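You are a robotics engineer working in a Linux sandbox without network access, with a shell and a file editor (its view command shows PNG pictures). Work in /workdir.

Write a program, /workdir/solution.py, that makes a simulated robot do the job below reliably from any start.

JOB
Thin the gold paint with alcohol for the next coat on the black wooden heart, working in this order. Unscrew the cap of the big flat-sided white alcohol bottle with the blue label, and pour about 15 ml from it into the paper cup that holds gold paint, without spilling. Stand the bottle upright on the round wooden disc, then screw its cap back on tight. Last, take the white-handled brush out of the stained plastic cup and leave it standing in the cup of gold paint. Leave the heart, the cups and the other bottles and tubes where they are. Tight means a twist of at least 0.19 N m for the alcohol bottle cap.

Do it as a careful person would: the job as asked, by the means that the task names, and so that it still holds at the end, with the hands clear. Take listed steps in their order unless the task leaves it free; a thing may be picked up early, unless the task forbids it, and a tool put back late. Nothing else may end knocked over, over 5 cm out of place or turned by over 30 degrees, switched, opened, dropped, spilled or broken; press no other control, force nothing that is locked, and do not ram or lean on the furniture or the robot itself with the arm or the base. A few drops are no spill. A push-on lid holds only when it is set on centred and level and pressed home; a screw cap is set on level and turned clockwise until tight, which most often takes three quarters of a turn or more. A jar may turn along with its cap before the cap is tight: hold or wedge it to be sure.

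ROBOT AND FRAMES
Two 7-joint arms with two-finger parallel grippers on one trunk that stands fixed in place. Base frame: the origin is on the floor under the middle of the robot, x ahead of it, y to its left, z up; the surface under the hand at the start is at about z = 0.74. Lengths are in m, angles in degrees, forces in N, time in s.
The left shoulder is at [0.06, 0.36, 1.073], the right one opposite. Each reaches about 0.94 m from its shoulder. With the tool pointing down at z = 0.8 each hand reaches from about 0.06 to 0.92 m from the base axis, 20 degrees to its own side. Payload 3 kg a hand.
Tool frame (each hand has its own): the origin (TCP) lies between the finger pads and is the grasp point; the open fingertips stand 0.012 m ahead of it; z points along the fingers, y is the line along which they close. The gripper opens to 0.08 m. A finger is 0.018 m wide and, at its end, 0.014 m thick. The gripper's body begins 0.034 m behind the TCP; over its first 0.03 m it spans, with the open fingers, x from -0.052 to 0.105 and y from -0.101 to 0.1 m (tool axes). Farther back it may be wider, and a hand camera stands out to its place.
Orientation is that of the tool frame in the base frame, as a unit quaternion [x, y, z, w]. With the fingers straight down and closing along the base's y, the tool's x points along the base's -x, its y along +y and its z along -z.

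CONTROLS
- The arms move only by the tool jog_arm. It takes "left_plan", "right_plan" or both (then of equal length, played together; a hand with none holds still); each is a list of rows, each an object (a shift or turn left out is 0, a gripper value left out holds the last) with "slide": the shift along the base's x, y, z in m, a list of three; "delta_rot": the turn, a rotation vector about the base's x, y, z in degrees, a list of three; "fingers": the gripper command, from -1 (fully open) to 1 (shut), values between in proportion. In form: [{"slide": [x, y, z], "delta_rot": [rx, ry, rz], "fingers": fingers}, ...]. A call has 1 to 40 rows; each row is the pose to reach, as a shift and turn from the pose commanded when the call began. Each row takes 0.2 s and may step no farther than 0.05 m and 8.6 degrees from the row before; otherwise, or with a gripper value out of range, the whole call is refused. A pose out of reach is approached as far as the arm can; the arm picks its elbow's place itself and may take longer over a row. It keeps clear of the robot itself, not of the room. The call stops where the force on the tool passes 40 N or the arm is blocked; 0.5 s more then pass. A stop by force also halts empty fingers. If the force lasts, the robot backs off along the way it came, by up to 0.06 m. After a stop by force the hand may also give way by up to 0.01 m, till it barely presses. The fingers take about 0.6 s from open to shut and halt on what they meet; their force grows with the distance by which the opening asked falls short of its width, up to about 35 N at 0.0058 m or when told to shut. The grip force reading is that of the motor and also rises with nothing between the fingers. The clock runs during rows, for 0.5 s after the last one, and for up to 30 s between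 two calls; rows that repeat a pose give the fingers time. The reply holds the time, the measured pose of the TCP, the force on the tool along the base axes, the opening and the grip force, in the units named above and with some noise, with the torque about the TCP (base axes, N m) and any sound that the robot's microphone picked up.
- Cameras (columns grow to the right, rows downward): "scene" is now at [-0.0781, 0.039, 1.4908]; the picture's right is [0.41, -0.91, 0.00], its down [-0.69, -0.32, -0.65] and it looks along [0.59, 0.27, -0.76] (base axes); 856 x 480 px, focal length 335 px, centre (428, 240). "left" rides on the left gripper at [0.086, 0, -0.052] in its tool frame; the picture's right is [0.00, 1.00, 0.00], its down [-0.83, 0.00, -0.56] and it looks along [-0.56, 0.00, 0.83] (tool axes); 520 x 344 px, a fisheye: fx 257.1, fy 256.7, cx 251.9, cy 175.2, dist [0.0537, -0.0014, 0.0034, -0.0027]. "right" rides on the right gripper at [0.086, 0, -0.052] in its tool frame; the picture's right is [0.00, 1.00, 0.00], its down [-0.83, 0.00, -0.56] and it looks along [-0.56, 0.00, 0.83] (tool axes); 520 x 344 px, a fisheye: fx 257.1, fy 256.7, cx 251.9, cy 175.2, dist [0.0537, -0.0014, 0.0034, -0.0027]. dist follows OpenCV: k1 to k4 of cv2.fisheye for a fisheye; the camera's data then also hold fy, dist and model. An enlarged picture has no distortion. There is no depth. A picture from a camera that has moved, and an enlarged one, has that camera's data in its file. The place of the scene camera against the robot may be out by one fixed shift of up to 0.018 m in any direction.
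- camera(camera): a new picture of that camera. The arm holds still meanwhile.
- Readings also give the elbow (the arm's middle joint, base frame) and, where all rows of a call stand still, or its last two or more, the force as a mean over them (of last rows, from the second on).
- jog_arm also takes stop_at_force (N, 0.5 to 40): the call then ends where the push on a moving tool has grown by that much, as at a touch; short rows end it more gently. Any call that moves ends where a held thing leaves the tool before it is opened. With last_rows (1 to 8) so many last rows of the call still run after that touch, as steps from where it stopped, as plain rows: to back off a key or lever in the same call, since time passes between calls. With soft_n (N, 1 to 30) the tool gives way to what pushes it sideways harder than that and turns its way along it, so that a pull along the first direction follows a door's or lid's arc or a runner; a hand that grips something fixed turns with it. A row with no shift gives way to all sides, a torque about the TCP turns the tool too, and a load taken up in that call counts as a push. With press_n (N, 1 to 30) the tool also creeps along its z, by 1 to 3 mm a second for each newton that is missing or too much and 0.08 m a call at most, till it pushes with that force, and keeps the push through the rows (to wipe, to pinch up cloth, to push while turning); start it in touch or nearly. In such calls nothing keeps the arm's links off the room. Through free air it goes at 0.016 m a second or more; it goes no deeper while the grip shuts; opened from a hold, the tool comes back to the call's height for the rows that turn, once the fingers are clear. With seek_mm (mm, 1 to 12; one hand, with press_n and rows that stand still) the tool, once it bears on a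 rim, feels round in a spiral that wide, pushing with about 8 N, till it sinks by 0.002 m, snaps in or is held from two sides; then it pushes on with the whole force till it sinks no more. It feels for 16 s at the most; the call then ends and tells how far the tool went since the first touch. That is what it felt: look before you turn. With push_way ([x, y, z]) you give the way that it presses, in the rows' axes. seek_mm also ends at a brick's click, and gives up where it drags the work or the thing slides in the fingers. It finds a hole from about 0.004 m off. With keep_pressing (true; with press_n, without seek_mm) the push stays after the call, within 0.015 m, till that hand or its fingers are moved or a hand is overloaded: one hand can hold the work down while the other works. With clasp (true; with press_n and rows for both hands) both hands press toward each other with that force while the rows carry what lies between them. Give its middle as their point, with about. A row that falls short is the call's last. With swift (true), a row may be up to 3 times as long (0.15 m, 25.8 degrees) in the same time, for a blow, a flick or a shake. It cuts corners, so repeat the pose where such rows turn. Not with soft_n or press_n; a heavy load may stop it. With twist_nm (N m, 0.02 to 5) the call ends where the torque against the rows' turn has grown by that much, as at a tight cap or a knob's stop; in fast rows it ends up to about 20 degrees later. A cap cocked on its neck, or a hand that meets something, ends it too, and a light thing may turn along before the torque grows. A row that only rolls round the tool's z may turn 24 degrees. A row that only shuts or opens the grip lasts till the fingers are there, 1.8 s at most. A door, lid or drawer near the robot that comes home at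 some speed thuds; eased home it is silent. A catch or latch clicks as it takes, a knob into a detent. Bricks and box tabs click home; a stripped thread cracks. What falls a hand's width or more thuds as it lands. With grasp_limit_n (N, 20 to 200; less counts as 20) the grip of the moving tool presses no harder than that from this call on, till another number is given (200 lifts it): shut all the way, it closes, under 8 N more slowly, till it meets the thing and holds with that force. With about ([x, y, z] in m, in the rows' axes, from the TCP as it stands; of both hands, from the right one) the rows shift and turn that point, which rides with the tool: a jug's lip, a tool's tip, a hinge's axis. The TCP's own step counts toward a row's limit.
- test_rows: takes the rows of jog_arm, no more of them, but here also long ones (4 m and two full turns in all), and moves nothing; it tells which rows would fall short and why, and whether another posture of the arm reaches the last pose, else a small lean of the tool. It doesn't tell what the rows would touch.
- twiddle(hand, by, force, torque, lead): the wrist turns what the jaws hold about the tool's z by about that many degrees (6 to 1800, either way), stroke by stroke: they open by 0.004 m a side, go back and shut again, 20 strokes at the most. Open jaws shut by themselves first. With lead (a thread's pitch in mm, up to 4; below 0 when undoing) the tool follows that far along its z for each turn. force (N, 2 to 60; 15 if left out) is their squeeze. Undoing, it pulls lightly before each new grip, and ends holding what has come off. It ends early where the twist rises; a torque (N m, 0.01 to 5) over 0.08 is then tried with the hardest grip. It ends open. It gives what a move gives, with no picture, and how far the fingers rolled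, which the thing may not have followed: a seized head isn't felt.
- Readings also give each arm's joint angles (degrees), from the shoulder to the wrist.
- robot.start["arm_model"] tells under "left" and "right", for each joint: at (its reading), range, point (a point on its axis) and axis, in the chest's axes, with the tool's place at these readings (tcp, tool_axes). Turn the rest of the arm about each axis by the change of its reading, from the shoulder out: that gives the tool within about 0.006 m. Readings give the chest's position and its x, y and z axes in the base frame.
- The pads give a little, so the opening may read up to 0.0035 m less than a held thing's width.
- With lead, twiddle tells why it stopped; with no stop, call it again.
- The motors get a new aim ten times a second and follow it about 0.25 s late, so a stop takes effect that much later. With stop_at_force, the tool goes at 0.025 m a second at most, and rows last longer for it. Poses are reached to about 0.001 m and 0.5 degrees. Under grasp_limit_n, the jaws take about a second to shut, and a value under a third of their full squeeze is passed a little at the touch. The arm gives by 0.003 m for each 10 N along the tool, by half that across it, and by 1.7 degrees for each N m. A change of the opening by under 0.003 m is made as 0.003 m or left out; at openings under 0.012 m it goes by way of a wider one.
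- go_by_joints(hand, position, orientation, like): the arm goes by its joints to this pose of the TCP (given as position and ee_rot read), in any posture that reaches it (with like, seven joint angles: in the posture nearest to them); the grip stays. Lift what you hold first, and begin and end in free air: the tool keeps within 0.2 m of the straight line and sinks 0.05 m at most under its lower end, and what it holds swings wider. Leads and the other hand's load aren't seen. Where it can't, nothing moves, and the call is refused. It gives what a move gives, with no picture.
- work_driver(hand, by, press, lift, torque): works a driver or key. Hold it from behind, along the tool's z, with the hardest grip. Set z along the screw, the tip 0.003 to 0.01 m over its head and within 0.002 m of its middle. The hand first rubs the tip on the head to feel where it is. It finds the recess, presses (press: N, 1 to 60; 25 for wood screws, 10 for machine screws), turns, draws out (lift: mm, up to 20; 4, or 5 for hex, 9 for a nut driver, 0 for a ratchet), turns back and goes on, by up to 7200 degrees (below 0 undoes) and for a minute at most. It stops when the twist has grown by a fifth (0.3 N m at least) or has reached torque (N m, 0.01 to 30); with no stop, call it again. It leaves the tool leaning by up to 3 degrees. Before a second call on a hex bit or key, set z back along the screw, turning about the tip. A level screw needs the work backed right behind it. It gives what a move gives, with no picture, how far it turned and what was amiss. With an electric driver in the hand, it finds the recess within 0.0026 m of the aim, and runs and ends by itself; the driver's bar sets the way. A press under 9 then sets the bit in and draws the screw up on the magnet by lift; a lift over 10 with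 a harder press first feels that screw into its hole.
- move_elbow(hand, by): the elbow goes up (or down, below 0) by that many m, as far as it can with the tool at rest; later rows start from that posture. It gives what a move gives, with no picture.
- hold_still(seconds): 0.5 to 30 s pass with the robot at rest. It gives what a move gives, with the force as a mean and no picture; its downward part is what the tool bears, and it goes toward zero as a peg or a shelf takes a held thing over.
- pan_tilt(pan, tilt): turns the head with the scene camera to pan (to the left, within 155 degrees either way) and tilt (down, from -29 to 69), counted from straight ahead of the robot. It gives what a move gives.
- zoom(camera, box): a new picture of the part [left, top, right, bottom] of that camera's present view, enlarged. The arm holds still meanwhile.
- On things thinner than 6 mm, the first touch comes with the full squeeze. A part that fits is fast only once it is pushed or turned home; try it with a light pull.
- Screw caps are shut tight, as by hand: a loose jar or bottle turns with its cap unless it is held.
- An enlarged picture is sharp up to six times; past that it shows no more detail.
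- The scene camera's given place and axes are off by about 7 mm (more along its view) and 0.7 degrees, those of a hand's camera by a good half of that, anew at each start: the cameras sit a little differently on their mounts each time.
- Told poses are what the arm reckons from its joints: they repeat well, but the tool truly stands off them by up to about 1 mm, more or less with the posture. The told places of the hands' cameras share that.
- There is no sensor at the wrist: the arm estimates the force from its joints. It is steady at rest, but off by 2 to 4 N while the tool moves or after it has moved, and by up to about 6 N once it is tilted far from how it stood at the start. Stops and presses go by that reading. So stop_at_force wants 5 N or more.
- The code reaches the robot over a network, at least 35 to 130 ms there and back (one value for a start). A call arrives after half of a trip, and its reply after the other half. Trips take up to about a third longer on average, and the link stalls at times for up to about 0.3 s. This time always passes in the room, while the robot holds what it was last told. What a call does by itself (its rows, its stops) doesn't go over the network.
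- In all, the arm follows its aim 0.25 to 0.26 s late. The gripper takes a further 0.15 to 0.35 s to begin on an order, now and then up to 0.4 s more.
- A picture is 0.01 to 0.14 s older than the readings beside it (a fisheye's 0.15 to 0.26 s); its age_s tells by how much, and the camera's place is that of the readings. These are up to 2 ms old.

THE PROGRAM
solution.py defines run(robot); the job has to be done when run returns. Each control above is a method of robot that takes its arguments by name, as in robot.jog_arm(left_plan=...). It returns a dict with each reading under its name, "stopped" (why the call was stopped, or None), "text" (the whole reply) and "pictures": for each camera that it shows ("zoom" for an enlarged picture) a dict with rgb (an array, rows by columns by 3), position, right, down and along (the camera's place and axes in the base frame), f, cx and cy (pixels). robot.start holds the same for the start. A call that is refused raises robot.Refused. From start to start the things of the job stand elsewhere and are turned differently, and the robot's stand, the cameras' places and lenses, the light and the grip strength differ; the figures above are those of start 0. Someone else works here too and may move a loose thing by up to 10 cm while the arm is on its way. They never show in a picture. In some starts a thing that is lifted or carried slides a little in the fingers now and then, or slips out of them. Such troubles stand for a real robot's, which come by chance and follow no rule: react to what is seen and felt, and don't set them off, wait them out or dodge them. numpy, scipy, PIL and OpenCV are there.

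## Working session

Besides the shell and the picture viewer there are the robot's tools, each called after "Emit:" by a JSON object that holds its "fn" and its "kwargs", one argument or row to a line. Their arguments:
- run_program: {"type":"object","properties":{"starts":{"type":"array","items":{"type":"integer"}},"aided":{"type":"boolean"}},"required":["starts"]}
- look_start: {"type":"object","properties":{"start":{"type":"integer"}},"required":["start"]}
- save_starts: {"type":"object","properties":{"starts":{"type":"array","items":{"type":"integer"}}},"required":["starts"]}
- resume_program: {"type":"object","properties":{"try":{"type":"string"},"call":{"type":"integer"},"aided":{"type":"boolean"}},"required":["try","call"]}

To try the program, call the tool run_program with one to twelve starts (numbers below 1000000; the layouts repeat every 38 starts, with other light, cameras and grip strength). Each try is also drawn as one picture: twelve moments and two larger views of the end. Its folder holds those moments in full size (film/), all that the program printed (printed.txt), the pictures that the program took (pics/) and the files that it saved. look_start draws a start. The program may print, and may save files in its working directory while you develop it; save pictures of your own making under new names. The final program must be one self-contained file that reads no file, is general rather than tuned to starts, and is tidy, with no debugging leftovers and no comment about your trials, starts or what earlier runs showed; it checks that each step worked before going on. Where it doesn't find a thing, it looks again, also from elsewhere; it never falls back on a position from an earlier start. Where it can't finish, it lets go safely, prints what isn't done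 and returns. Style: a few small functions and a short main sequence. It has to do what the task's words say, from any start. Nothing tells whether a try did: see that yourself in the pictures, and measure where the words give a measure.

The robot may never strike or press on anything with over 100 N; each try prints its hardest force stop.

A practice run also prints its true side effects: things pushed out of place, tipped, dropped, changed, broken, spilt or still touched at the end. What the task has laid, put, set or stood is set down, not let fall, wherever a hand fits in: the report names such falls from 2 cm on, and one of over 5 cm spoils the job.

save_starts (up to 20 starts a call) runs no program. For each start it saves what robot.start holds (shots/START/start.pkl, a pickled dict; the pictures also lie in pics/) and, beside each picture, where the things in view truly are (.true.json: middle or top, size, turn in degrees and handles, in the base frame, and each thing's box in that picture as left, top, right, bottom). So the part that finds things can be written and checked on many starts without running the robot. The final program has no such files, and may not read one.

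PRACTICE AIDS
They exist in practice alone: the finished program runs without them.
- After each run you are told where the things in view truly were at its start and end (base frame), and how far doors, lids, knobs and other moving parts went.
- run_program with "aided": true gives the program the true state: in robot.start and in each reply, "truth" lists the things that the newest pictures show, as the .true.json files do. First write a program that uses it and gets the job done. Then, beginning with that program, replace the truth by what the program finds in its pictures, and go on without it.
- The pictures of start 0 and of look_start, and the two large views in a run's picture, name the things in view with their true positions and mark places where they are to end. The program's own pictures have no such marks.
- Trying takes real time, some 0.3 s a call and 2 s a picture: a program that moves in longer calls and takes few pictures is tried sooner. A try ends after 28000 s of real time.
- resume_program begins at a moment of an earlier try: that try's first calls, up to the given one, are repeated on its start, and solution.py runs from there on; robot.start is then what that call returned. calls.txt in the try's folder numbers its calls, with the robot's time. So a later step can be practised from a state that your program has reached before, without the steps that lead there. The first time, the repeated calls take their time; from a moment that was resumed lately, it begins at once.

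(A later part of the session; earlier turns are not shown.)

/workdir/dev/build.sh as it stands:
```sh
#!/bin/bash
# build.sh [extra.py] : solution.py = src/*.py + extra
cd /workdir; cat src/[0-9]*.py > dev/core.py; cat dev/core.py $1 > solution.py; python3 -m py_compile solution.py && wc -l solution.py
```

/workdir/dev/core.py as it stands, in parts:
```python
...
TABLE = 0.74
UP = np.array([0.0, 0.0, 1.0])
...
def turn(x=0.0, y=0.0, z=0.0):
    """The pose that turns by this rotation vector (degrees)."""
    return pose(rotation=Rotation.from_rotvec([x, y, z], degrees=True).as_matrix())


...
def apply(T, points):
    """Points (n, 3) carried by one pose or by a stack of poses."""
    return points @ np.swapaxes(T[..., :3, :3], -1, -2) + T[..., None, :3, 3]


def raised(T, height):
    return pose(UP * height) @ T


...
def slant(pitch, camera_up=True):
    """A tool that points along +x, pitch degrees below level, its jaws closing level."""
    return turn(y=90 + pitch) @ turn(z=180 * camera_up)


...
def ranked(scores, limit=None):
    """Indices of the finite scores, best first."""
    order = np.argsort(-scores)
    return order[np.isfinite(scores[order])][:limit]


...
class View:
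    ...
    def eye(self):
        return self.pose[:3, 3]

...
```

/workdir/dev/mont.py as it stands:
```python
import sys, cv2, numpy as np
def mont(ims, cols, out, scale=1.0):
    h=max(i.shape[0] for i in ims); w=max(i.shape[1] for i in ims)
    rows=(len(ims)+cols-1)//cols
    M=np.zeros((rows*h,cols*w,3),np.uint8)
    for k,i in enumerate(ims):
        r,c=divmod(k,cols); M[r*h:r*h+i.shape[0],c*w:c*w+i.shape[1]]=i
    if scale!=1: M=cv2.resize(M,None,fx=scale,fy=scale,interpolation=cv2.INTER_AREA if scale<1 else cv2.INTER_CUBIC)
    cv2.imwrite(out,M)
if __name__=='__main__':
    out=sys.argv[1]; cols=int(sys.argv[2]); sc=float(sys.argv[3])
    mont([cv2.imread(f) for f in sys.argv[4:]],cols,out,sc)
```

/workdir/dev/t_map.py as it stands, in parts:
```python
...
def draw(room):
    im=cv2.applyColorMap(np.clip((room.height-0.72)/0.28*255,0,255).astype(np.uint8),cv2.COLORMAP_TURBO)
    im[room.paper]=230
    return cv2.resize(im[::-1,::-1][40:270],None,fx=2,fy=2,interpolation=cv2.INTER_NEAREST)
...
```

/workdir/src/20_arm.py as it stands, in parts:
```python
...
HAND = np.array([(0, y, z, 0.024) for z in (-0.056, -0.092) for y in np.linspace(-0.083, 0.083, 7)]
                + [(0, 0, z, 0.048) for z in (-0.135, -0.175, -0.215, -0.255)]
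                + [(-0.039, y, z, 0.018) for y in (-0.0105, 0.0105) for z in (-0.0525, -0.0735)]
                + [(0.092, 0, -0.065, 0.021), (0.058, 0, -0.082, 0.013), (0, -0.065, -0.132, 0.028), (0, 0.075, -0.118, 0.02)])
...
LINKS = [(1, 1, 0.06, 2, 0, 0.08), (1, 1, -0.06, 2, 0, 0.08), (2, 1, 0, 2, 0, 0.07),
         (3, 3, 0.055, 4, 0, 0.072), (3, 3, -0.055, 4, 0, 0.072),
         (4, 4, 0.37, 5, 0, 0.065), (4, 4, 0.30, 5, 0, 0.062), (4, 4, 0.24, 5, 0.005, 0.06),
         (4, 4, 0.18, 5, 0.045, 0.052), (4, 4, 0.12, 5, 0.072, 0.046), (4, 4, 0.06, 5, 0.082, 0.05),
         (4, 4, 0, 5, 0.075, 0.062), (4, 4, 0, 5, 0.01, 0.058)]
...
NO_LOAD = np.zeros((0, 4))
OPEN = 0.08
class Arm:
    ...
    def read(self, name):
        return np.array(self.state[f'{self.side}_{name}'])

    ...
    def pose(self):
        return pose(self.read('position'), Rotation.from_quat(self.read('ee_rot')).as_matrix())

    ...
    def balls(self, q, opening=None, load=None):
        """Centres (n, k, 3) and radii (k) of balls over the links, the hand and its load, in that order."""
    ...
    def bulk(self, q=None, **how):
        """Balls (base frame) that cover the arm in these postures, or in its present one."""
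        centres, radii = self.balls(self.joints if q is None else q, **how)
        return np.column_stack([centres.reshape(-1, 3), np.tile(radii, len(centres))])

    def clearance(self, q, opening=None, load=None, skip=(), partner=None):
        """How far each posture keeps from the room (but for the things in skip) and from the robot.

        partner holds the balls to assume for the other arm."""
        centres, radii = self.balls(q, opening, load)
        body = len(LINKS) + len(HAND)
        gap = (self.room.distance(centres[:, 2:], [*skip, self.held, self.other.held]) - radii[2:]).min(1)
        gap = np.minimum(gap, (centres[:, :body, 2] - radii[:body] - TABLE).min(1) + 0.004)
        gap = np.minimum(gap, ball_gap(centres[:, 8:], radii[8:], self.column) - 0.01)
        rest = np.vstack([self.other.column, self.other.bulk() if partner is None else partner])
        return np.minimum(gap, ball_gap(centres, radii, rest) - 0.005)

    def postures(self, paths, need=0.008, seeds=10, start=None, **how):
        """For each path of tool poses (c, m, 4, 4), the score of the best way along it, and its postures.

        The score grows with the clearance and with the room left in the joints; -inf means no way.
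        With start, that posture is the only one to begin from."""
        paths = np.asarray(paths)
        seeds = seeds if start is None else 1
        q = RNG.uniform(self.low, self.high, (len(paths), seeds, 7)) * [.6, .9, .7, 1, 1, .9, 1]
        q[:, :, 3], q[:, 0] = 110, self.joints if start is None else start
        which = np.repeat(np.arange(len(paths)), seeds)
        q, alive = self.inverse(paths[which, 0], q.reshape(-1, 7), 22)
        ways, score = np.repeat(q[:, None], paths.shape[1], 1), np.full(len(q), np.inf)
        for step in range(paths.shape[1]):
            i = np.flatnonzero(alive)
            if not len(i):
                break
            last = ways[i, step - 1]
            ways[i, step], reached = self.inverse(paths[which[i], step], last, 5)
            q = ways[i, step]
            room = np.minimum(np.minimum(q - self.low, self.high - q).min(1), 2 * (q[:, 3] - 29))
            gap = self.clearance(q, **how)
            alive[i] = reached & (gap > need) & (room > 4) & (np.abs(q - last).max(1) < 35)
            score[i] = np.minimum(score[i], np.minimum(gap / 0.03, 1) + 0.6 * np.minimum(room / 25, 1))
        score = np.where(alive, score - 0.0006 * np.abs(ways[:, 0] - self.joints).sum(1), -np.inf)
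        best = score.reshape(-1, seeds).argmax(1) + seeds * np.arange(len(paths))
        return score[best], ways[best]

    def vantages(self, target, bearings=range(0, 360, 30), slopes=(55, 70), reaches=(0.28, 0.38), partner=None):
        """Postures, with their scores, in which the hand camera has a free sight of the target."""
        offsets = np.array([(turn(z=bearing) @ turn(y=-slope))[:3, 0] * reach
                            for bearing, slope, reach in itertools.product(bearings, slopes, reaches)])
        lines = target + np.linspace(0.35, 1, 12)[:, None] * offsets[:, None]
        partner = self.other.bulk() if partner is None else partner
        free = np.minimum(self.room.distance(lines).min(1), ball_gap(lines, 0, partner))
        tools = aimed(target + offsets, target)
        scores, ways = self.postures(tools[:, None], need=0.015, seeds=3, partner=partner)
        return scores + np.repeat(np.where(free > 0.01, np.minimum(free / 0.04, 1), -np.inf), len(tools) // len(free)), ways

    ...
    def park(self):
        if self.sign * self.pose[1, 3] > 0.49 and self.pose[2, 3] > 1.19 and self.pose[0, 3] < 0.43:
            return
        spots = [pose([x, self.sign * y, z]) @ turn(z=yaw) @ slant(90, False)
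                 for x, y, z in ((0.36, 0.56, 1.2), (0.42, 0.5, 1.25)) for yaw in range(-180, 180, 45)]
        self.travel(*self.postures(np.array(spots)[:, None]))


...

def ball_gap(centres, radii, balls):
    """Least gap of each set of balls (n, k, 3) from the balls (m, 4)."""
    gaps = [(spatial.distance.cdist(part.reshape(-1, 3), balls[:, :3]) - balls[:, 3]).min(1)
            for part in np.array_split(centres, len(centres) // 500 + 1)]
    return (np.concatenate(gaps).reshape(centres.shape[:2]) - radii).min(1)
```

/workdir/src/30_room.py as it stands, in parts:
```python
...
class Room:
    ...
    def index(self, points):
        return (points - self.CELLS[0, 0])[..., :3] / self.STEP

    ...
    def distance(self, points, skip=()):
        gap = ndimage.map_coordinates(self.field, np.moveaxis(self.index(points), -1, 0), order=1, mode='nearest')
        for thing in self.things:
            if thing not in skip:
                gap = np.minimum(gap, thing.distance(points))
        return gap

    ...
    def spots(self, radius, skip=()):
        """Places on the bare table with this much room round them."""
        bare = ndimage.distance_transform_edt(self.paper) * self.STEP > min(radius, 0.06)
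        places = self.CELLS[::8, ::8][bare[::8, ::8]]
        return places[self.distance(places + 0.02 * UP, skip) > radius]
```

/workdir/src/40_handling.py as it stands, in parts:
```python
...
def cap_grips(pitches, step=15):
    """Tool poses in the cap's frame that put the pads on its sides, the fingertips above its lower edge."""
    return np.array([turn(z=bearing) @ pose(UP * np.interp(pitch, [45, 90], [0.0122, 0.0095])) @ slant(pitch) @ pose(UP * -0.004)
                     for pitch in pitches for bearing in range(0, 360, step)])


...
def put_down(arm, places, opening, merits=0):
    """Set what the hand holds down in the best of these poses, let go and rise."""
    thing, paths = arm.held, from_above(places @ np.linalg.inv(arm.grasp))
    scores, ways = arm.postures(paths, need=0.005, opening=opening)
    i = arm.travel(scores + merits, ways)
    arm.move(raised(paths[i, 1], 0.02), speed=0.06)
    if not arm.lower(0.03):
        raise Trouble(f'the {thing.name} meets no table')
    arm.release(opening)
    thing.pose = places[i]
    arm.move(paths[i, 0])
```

```bash
cd /workdir; python3 - <<'E'
s=open('src/20_arm.py').read()
old=s[s.index("    def clearance(self"):s.index("    def postures(self")]
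new='''    def clearance(self, q, opening=None, load=None, skip=(), partner=None, exact=False):
        """How far each posture keeps from the room (but for the things in skip) and from the robot.

        partner holds the balls to assume for the other arm. In exact moves the hand may come nearer."""
        centres, radii = self.balls(q, opening, load)
        body = len(LINKS) + len(HAND)
        rest = np.vstack([self.other.column, self.other.bulk() if partner is None else partner])
        gaps = ball_distance(centres, rest) - radii
        gaps[:, 2:] = np.minimum(gaps[:, 2:], self.room.distance(centres[:, 2:], [*skip, self.held, self.other.held]) - radii[2:])
        gaps[:, 8:] = np.minimum(gaps[:, 8:], ball_distance(centres[:, 8:], self.column) - radii[8:] - 0.01)
        gaps[:, len(LINKS):] *= 1 + 0.3 * exact
        gaps[:, body:body + 4] *= 1 + 1.5 * exact
        return np.minimum(gaps.min(1), (centres[:, :body, 2] - radii[:body] - TABLE).min(1) * (1 + 1.5 * exact))

'''
s=s.replace(old,new)
s=s.replace("gap = self.clearance(q, **how)","gap = self.clearance(q, exact=True, **how)")
s=s.replace("need=0.008, seeds=10,","need=0.01, seeds=20,")
s=s.replace("free = np.minimum(self.room.distance(lines).min(1), ball_gap(lines, 0, partner))","free = np.minimum(self.room.distance(lines), ball_distance(lines, partner)).min(1)")
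old=s[s.index("def ball_gap("):]
s=s.replace(old,'''def ball_distance(points, balls):
    """Distance of each point from the nearest of the balls (m, 4)."""
    parts = np.array_split(points.reshape(-1, 3), points.size * len(balls) // 6000000 + 1)
    gaps = [(spatial.distance.cdist(part, balls[:, :3]) - balls[:, 3]).min(1) for part in parts]
    return np.concatenate(gaps).reshape(points.shape[:-1])
''')
open('src/20_arm.py','w').write(s)
s=open('src/30_room.py').read()
s=s.replace("places = self.CELLS[::8, ::8][bare[::8, ::8]]","places = self.CELLS[::7, ::7][bare[::7, ::7]]")
open('src/30_room.py','w').write(s)
s=open('src/40_handling.py').read()
s=s.replace("need=0.005, ","")
open('src/40_handling.py','w').write(s)
E
cat > src/50_open.py <<'E'


# ---------------------------------------------------------------- the bottle and its cap

CAP_SEAT = pose(UP * 0.154)       # the tight cap, in the bottle's frame
# The tool that holds the bottle by its flat sides, likewise: below the cap, or steeper for a long reach.
LOW_HOLD = pose([-0.024, 0, 0.084]) @ slant(30, False)
STEEP_HOLD = pose([-0.024, 0, 0.103]) @ slant(45, False)
FLIPS = np.array([np.eye(4), turn(z=180)])
CAP_GAP = 0.038                   # the jaws' opening between two strokes


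def standing(places, step=30):
    """Upright poses at these places, in all headings."""
    return np.array([pose(place) @ turn(z=yaw) for place in np.atleast_2d(places) for yaw in range(0, 360, step)])


def hold_path(hold):
    """Before the bottle, on it, and lifting it."""
    return np.array([pose([-0.06, 0, 0.035]) @ hold, hold, raised(hold, 0.08)])


def arcs(grips, span):
    """Paths in the bottle's frame: down to each grip (cap's frame), clockwise through span degrees, and up."""
    turns = [CAP_SEAT @ turn(z=-angle) @ grips for angle in np.linspace(0, span, 7)]
    return np.stack([raised(turns[0], 0.06), *turns, raised(turns[-1], 0.06)], 1)


def best_arc(arm, place, bottle, grips, spans=(50, 80, 120), **how):
    """Paths for turning the cap of a bottle in that pose, with their scores and postures."""
    paths = np.concatenate([arcs(grips, span) for span in spans])
    scores, ways = arm.postures(place @ paths, seeds=6, skip=[bottle], opening=CAP_GAP, load=NO_LOAD, **how)
    return paths, scores + np.repeat(spans, len(grips)) / 400, ways


def workplaces(pourer, hold, bottle, places, count=16):
    """For the bottle in each pose: its merit for being opened and taken up, and the arm that steadies it."""
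    def reach(arm, hold):
        return arm.postures(places[:, None] @ hold_path(hold), skip=[bottle], opening=OPEN)
    taken, merits, holders = reach(pourer, hold)[0], np.full(len(places), -np.inf), [pourer] * len(places)
    for holder in (pourer,) if hold is LOW_HOLD else (pourer, pourer.other):
        scores, ways = reach(holder, LOW_HOLD)
        scores = np.minimum(scores, taken)
        for i in ranked(scores, count):
            turning = best_arc(holder.other, places[i], bottle, cap_grips((90, 65, 45), 30), [50], partner=holder.bulk(ways[i, :2]))
            if min(scores[i], turning[1].max()) > merits[i]:
                merits[i], holders[i] = min(scores[i], turning[1].max()), holder
    return merits, holders
E
dev/build.sh; cd dev; cat > t_p4.py <<'E'
from t_plan import *
for n in map(int,sys.argv[1:]):
    robot,room,T,arms=(setup2 if n>37 else setup)(n); b=T['bottle']; R,L=arms
    for a in arms: a.park()
    places=standing(room.spots(0.07,[b])); 
    for a in arms:
      for hn,h in (('low',LOW_HOLD),('steep',STEEP_HOLD)):
        t=time.time(); m,H=workplaces(a,h,b,places); i=m.argmax()
        sd=a.postures(standing(T['disc'].place+0.006*UP,15)[:,None]@hold_path(h)[::-1],skip=[b,T['disc']],seeds=30)[0]
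        print(n,a.side,hn,len(places),np.isfinite(m).sum(),np.sort(m)[::-1][:4].round(2),places[i][:2,3],H[i].side,'disc',np.isfinite(sd).sum(),sd.max().round(2),f'{time.time()-t:.0f}s',flush=True)
E
export OMP_NUM_THREADS=1; (python3 t_p4.py 51 41 74 > /tmp/a.txt 2>&1 &  python3 t_p4.py 38 22 75 > /tmp/b.txt 2>&1; wait); cat /tmp/a.txt /tmp/b.txt
```

```text
1042 solution.py
51 right low 900 2 [0.98 0.85 -inf -inf] [ 0.396 -0.33 ] right disc 0 -inf 6s
51 right steep 900 11 [1.12 1.06 1.03 1.  ] [ 0.396 -0.372] left disc 6 1.05 9s
51 left low 900 2 [1.19 0.98 -inf -inf] [0.354 0.048] left disc 8 1.37 5s
51 left steep 900 5 [1.2  0.99 0.92 0.72] [0.354 0.048] left disc 13 1.42 8s
41 right low 1116 0 [-inf -inf -inf -inf] [ 0.438 -0.288] right disc 0 -inf 5s
41 right steep 1116 3 [0.62 0.39 0.22 -inf] [0.732 0.132] right disc 5 1.36 8s
41 left low 1116 0 [-inf -inf -inf -inf] [ 0.438 -0.288] left disc 0 -inf 6s
41 left steep 1116 1 [ 0.8 -inf -inf -inf] [ 0.438 -0.288] right disc 0 -inf 8s
74 right low 1092 0 [-inf -inf -inf -inf] [ 0.48  -0.246] right disc 0 -inf 5s
74 right steep 1092 0 [-inf -inf -inf -inf] [ 0.48  -0.246] right disc 1 0.96 7s
74 left low 1092 2 [1.27 1.09 -inf -inf] [ 0.606 -0.246] left disc 0 -inf 5s
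74 left steep 1092 0 [-inf -inf -inf -inf] [ 0.48  -0.246] left disc 0 -inf 7s
38 right low 1128 4 [0.96 0.91 0.68 0.48] [0.396 0.048] right disc 2 1.21 7s
38 right steep 1128 14 [1.24 1.13 1.12 1.05] [ 0.648 -0.246] left disc 12 1.33 10s
38 left low 1128 10 [1.37 1.36 1.36 1.36] [ 0.648 -0.162] left disc 11 1.41 7s
38 left steep 1128 14 [1.37 1.37 1.36 1.35] [0.438 0.048] left disc 15 1.42 9s
22 right low 1104 0 [-inf -inf -inf -inf] [ 0.27 -0.96] right disc 2 0.58 6s
22 right steep 1104 1 [0.68 -inf -inf -inf] [ 0.27  -0.498] left disc 8 1.1 8s
22 left low 1104 13 [1.19 0.97 0.9  0.89] [ 0.396 -0.456] left disc 3 1.29 6s
22 left steep 1104 13 [1.24 1.22 1.04 0.98] [ 0.396 -0.456] left disc 6 1.36 8s
75 right low 660 0 [-inf -inf -inf -inf] [ 0.69  -0.204] right disc 0 -inf 3s
75 right steep 660 0 [-inf -inf -inf -inf] [ 0.69  -0.204] right disc 2 0.86 4s
75 left low 660 0 [-inf -inf -inf -inf] [ 0.69  -0.204] left disc 0 -inf 3s
75 left steep 660 0 [-inf -inf -inf -inf] [ 0.69  -0.204] left disc 0 -inf 5s
```

```bash
cd /workdir/dev; cat > t_p5.py <<'E'
from t_plan import *
ims=[]
for n in map(int,sys.argv[2:]):
    robot,room,T,arms=(setup2 if n>37 else setup)(n); b=T['bottle']; R,L=arms
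    for a in arms: a.park()
    places=standing(room.spots(0.07,[b]))
    for H in arms:
        im=cv2.resize(draw(room),None,fx=2,fy=2,interpolation=cv2.INTER_NEAREST)
        def px(p): i=room.index(p); return (int((len(room.paper)-1-i[1])*4),int((len(room.paper)-1-i[0]-40)*4))
        s,w=H.postures(places[:,None]@hold_path(LOW_HOLD),skip=[b],opening=OPEN,seeds=30)
        st=R.postures(places[:,None]@hold_path(STEEP_HOLD),skip=[b],opening=OPEN)[0]
        ok=0
        for i in ranked(s):
            o=best_arc(H.other,places[i],b,cap_grips((90,65,45),30),[50],partner=H.bulk(w[i,:2]))[1].max()
            p=places[i][:3,3]; both=np.isfinite(st[i]) or np.isfinite(st[i//12*12+(i+6)%12])
            cv2.line(im,px(p),px(p-0.018*places[i][:3,0]),(0,0,255) if o<0 else (255,0,0) if both else (0,160,0),2); ok+=o>0
        print(n,H.side,np.isfinite(s).sum(),ok,flush=True)
        ims.append(im[150:850,300:1100])
mont(ims,4,sys.argv[1],0.6)
E
export OMP_NUM_THREADS=1; (python3 t_p5.py m1.png 51 41  > /tmp/a.txt 2>&1 &  python3 t_p5.py m2.png 74 75 > /tmp/b.txt 2>&1; wait); cat /tmp/a.txt /tmp/b.txt; python3 mont.py m0.png 1 1 m1.png m2.png
```

```text
51 right 77 24
51 left 178 81
41 right 5 1
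41 left 61 0
74 right 1 0
74 left 34 5
75 right 0 0
75 left 31 0
```

View /workdir/dev/m0.png

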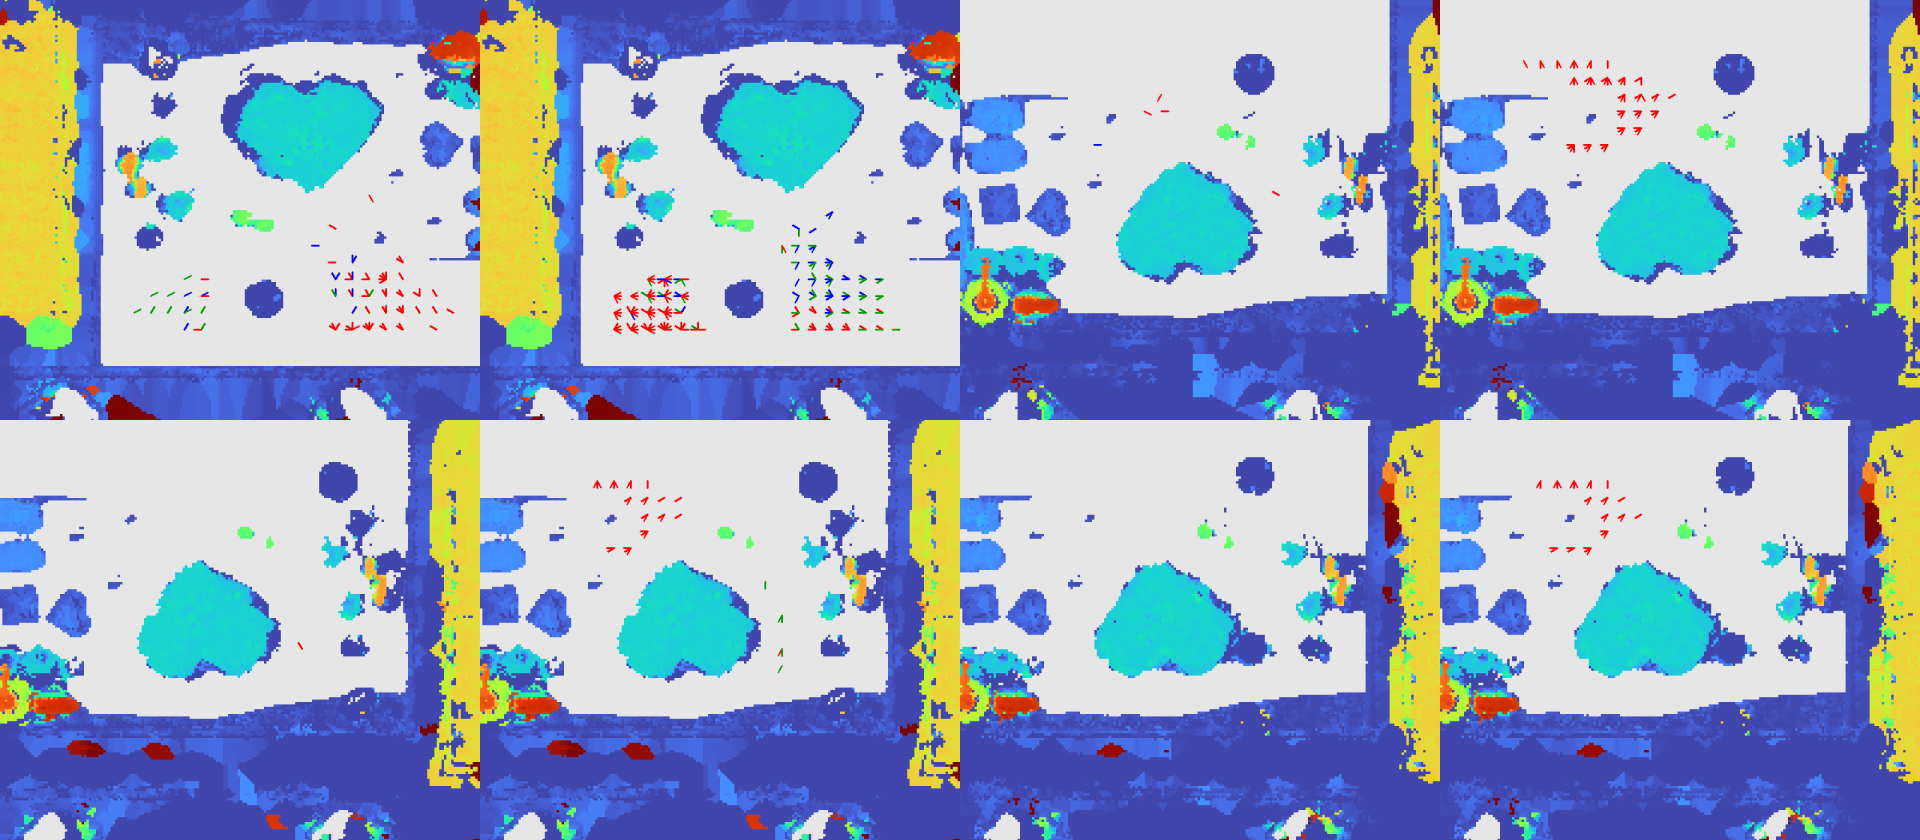

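```bash
cd /workdir/dev; python3 - <<'E'
import json,glob,numpy as np
from scipy.spatial.transform import Rotation as Rot
np.set_printoptions(precision=1,suppress=True)
for f in sorted(glob.glob('../runs/00[4-9]*/log.jsonl')+glob.glob('../runs/010*/log.jsonl')):
    print(f); st={}; last=None
    for l in open(f):
        e=json.loads(l); r=e['r']; st.update({k:v for k,v in r.items() if k!='truth'})
        if r.get('stopped'): print('    stopped',st.get('clock'),r['stopped'][:110])
        for t in r.get('truth') or []:
            if t['name']=='alcohol bottle' and e['name'] in('camera','zoom'):
                for h in('left','right'):
                    if h+'_opening' in st and st[h+'_opening']<0.06 and np.linalg.norm(np.array(t['centre'])-st[h+'_position'])<0.12:
                        v=Rot.from_quat(st[h+'_ee_rot']).inv().apply(np.array(t['centre'])-st[h+'_position'])*1000
                        if last is None or np.abs(v-last).max()>1.2: print('  ',st['clock'],h,v,'z',t['centre'][2],'tilt',t['tilt'],st[h+'_opening'])
                        last=v
E
```

```text
../runs/004_start13/log.jsonl
../runs/005_start13/log.jsonl
../runs/006_start13/log.jsonl
   11.1 left [-53.7   0.3  62.7] z 0.823 tilt 0 0.0281
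   18.9 left [-52.6   0.2  61.4] z 1.046 tilt 1 0.0281
    stopped 23.3 stopped in row 8 (left hand): the force on the tool changed by as much as was asked; the commanded pose now li
   41.2 right [-2.1 -0.2 25.2] z 0.823 tilt 0 0.0505
    stopped 81.8 it has come off its thread and is still held
   81.8 left [ 0.6  0.2 91.4] z 0.823 tilt 0 0.0281
   81.8 right [-2.2 -0.2 25.2] z 0.823 tilt 0 0.0505
   81.8 left [ 0.6  0.2 91.4] z 0.823 tilt 0 0.0281
   81.8 right [-2.2 -0.2 25.2] z 0.823 tilt 0 0.0505
   81.8 left [ 0.6  0.2 91.4] z 0.823 tilt 0 0.0281
   81.8 right [-2.2 -0.2 25.2] z 0.823 tilt 0 0.0505
../runs/007_start13/log.jsonl
   86.0 right [-2.3 -0.1 25.3] z 0.823 tilt 0 0.0505
    stopped 91.3 stopped in row 3 (right hand): the held thing left the tool; the commanded pose is now the measured one
    stopped 93.9 stopped in row 2 (right hand): the force on the tool passed its limit at 47 N (the readings are from after the
   93.9 right [37.6  4.8 84.8] z 0.823 tilt 0 0.0
    stopped 95.9 stopped in row 7 (right hand): the force on the tool passed its limit at 43 N (the readings are from after the
   95.9 right [30.8  5.1 87.4] z 0.823 tilt 0 0.0
    stopped 97.9 stopped in row 7 (right hand): the force on the tool passed its limit at 44 N (the readings are from after the
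   97.9 right [23.8  5.4 89.9] z 0.823 tilt 0 0.0
    stopped 99.8 stopped in row 6 (right hand): the force on the tool passed its limit at 45 N (the readings are from after the
   99.8 right [19.2  5.4 90.2] z 0.823 tilt 0 0.0
   102.0 right [-3.2  4.2 75.8] z 0.823 tilt 0 0.0
   103.3 right [-6.5  4.8 74.7] z 0.823 tilt 0 0.0
   104.7 right [-9.9  5.8 73.3] z 0.823 tilt 0 0.0
   106.2 right [-14.3   6.3  72.2] z 0.823 tilt 0 0.0
   107.6 right [-20.1   6.   69.7] z 0.823 tilt 0 0.0
   109.1 right [-23.8   6.9  67.9] z 0.823 tilt 0 0.0
   110.5 right [-27.1   7.5  66.4] z 0.823 tilt 0 0.0
../runs/008_start13/log.jsonl
   85.9 right [-2.3 -0.2 25.4] z 0.823 tilt 0 0.0505
   91.0 right [ 4.1 -0.8 27. ] z 0.826 tilt 0 0.0505
../runs/009_start13/log.jsonl
   113.5 right [29.6 -0.5 27.3] z 0.836 tilt 47 0.0508
../runs/010_start13/log.jsonl
   113.4 right [29.7 -0.8 28.9] z 0.862 tilt 45 0.0508
   134.1 right [28.2 -0.1 28.8] z 0.869 tilt 90 0.0508
```

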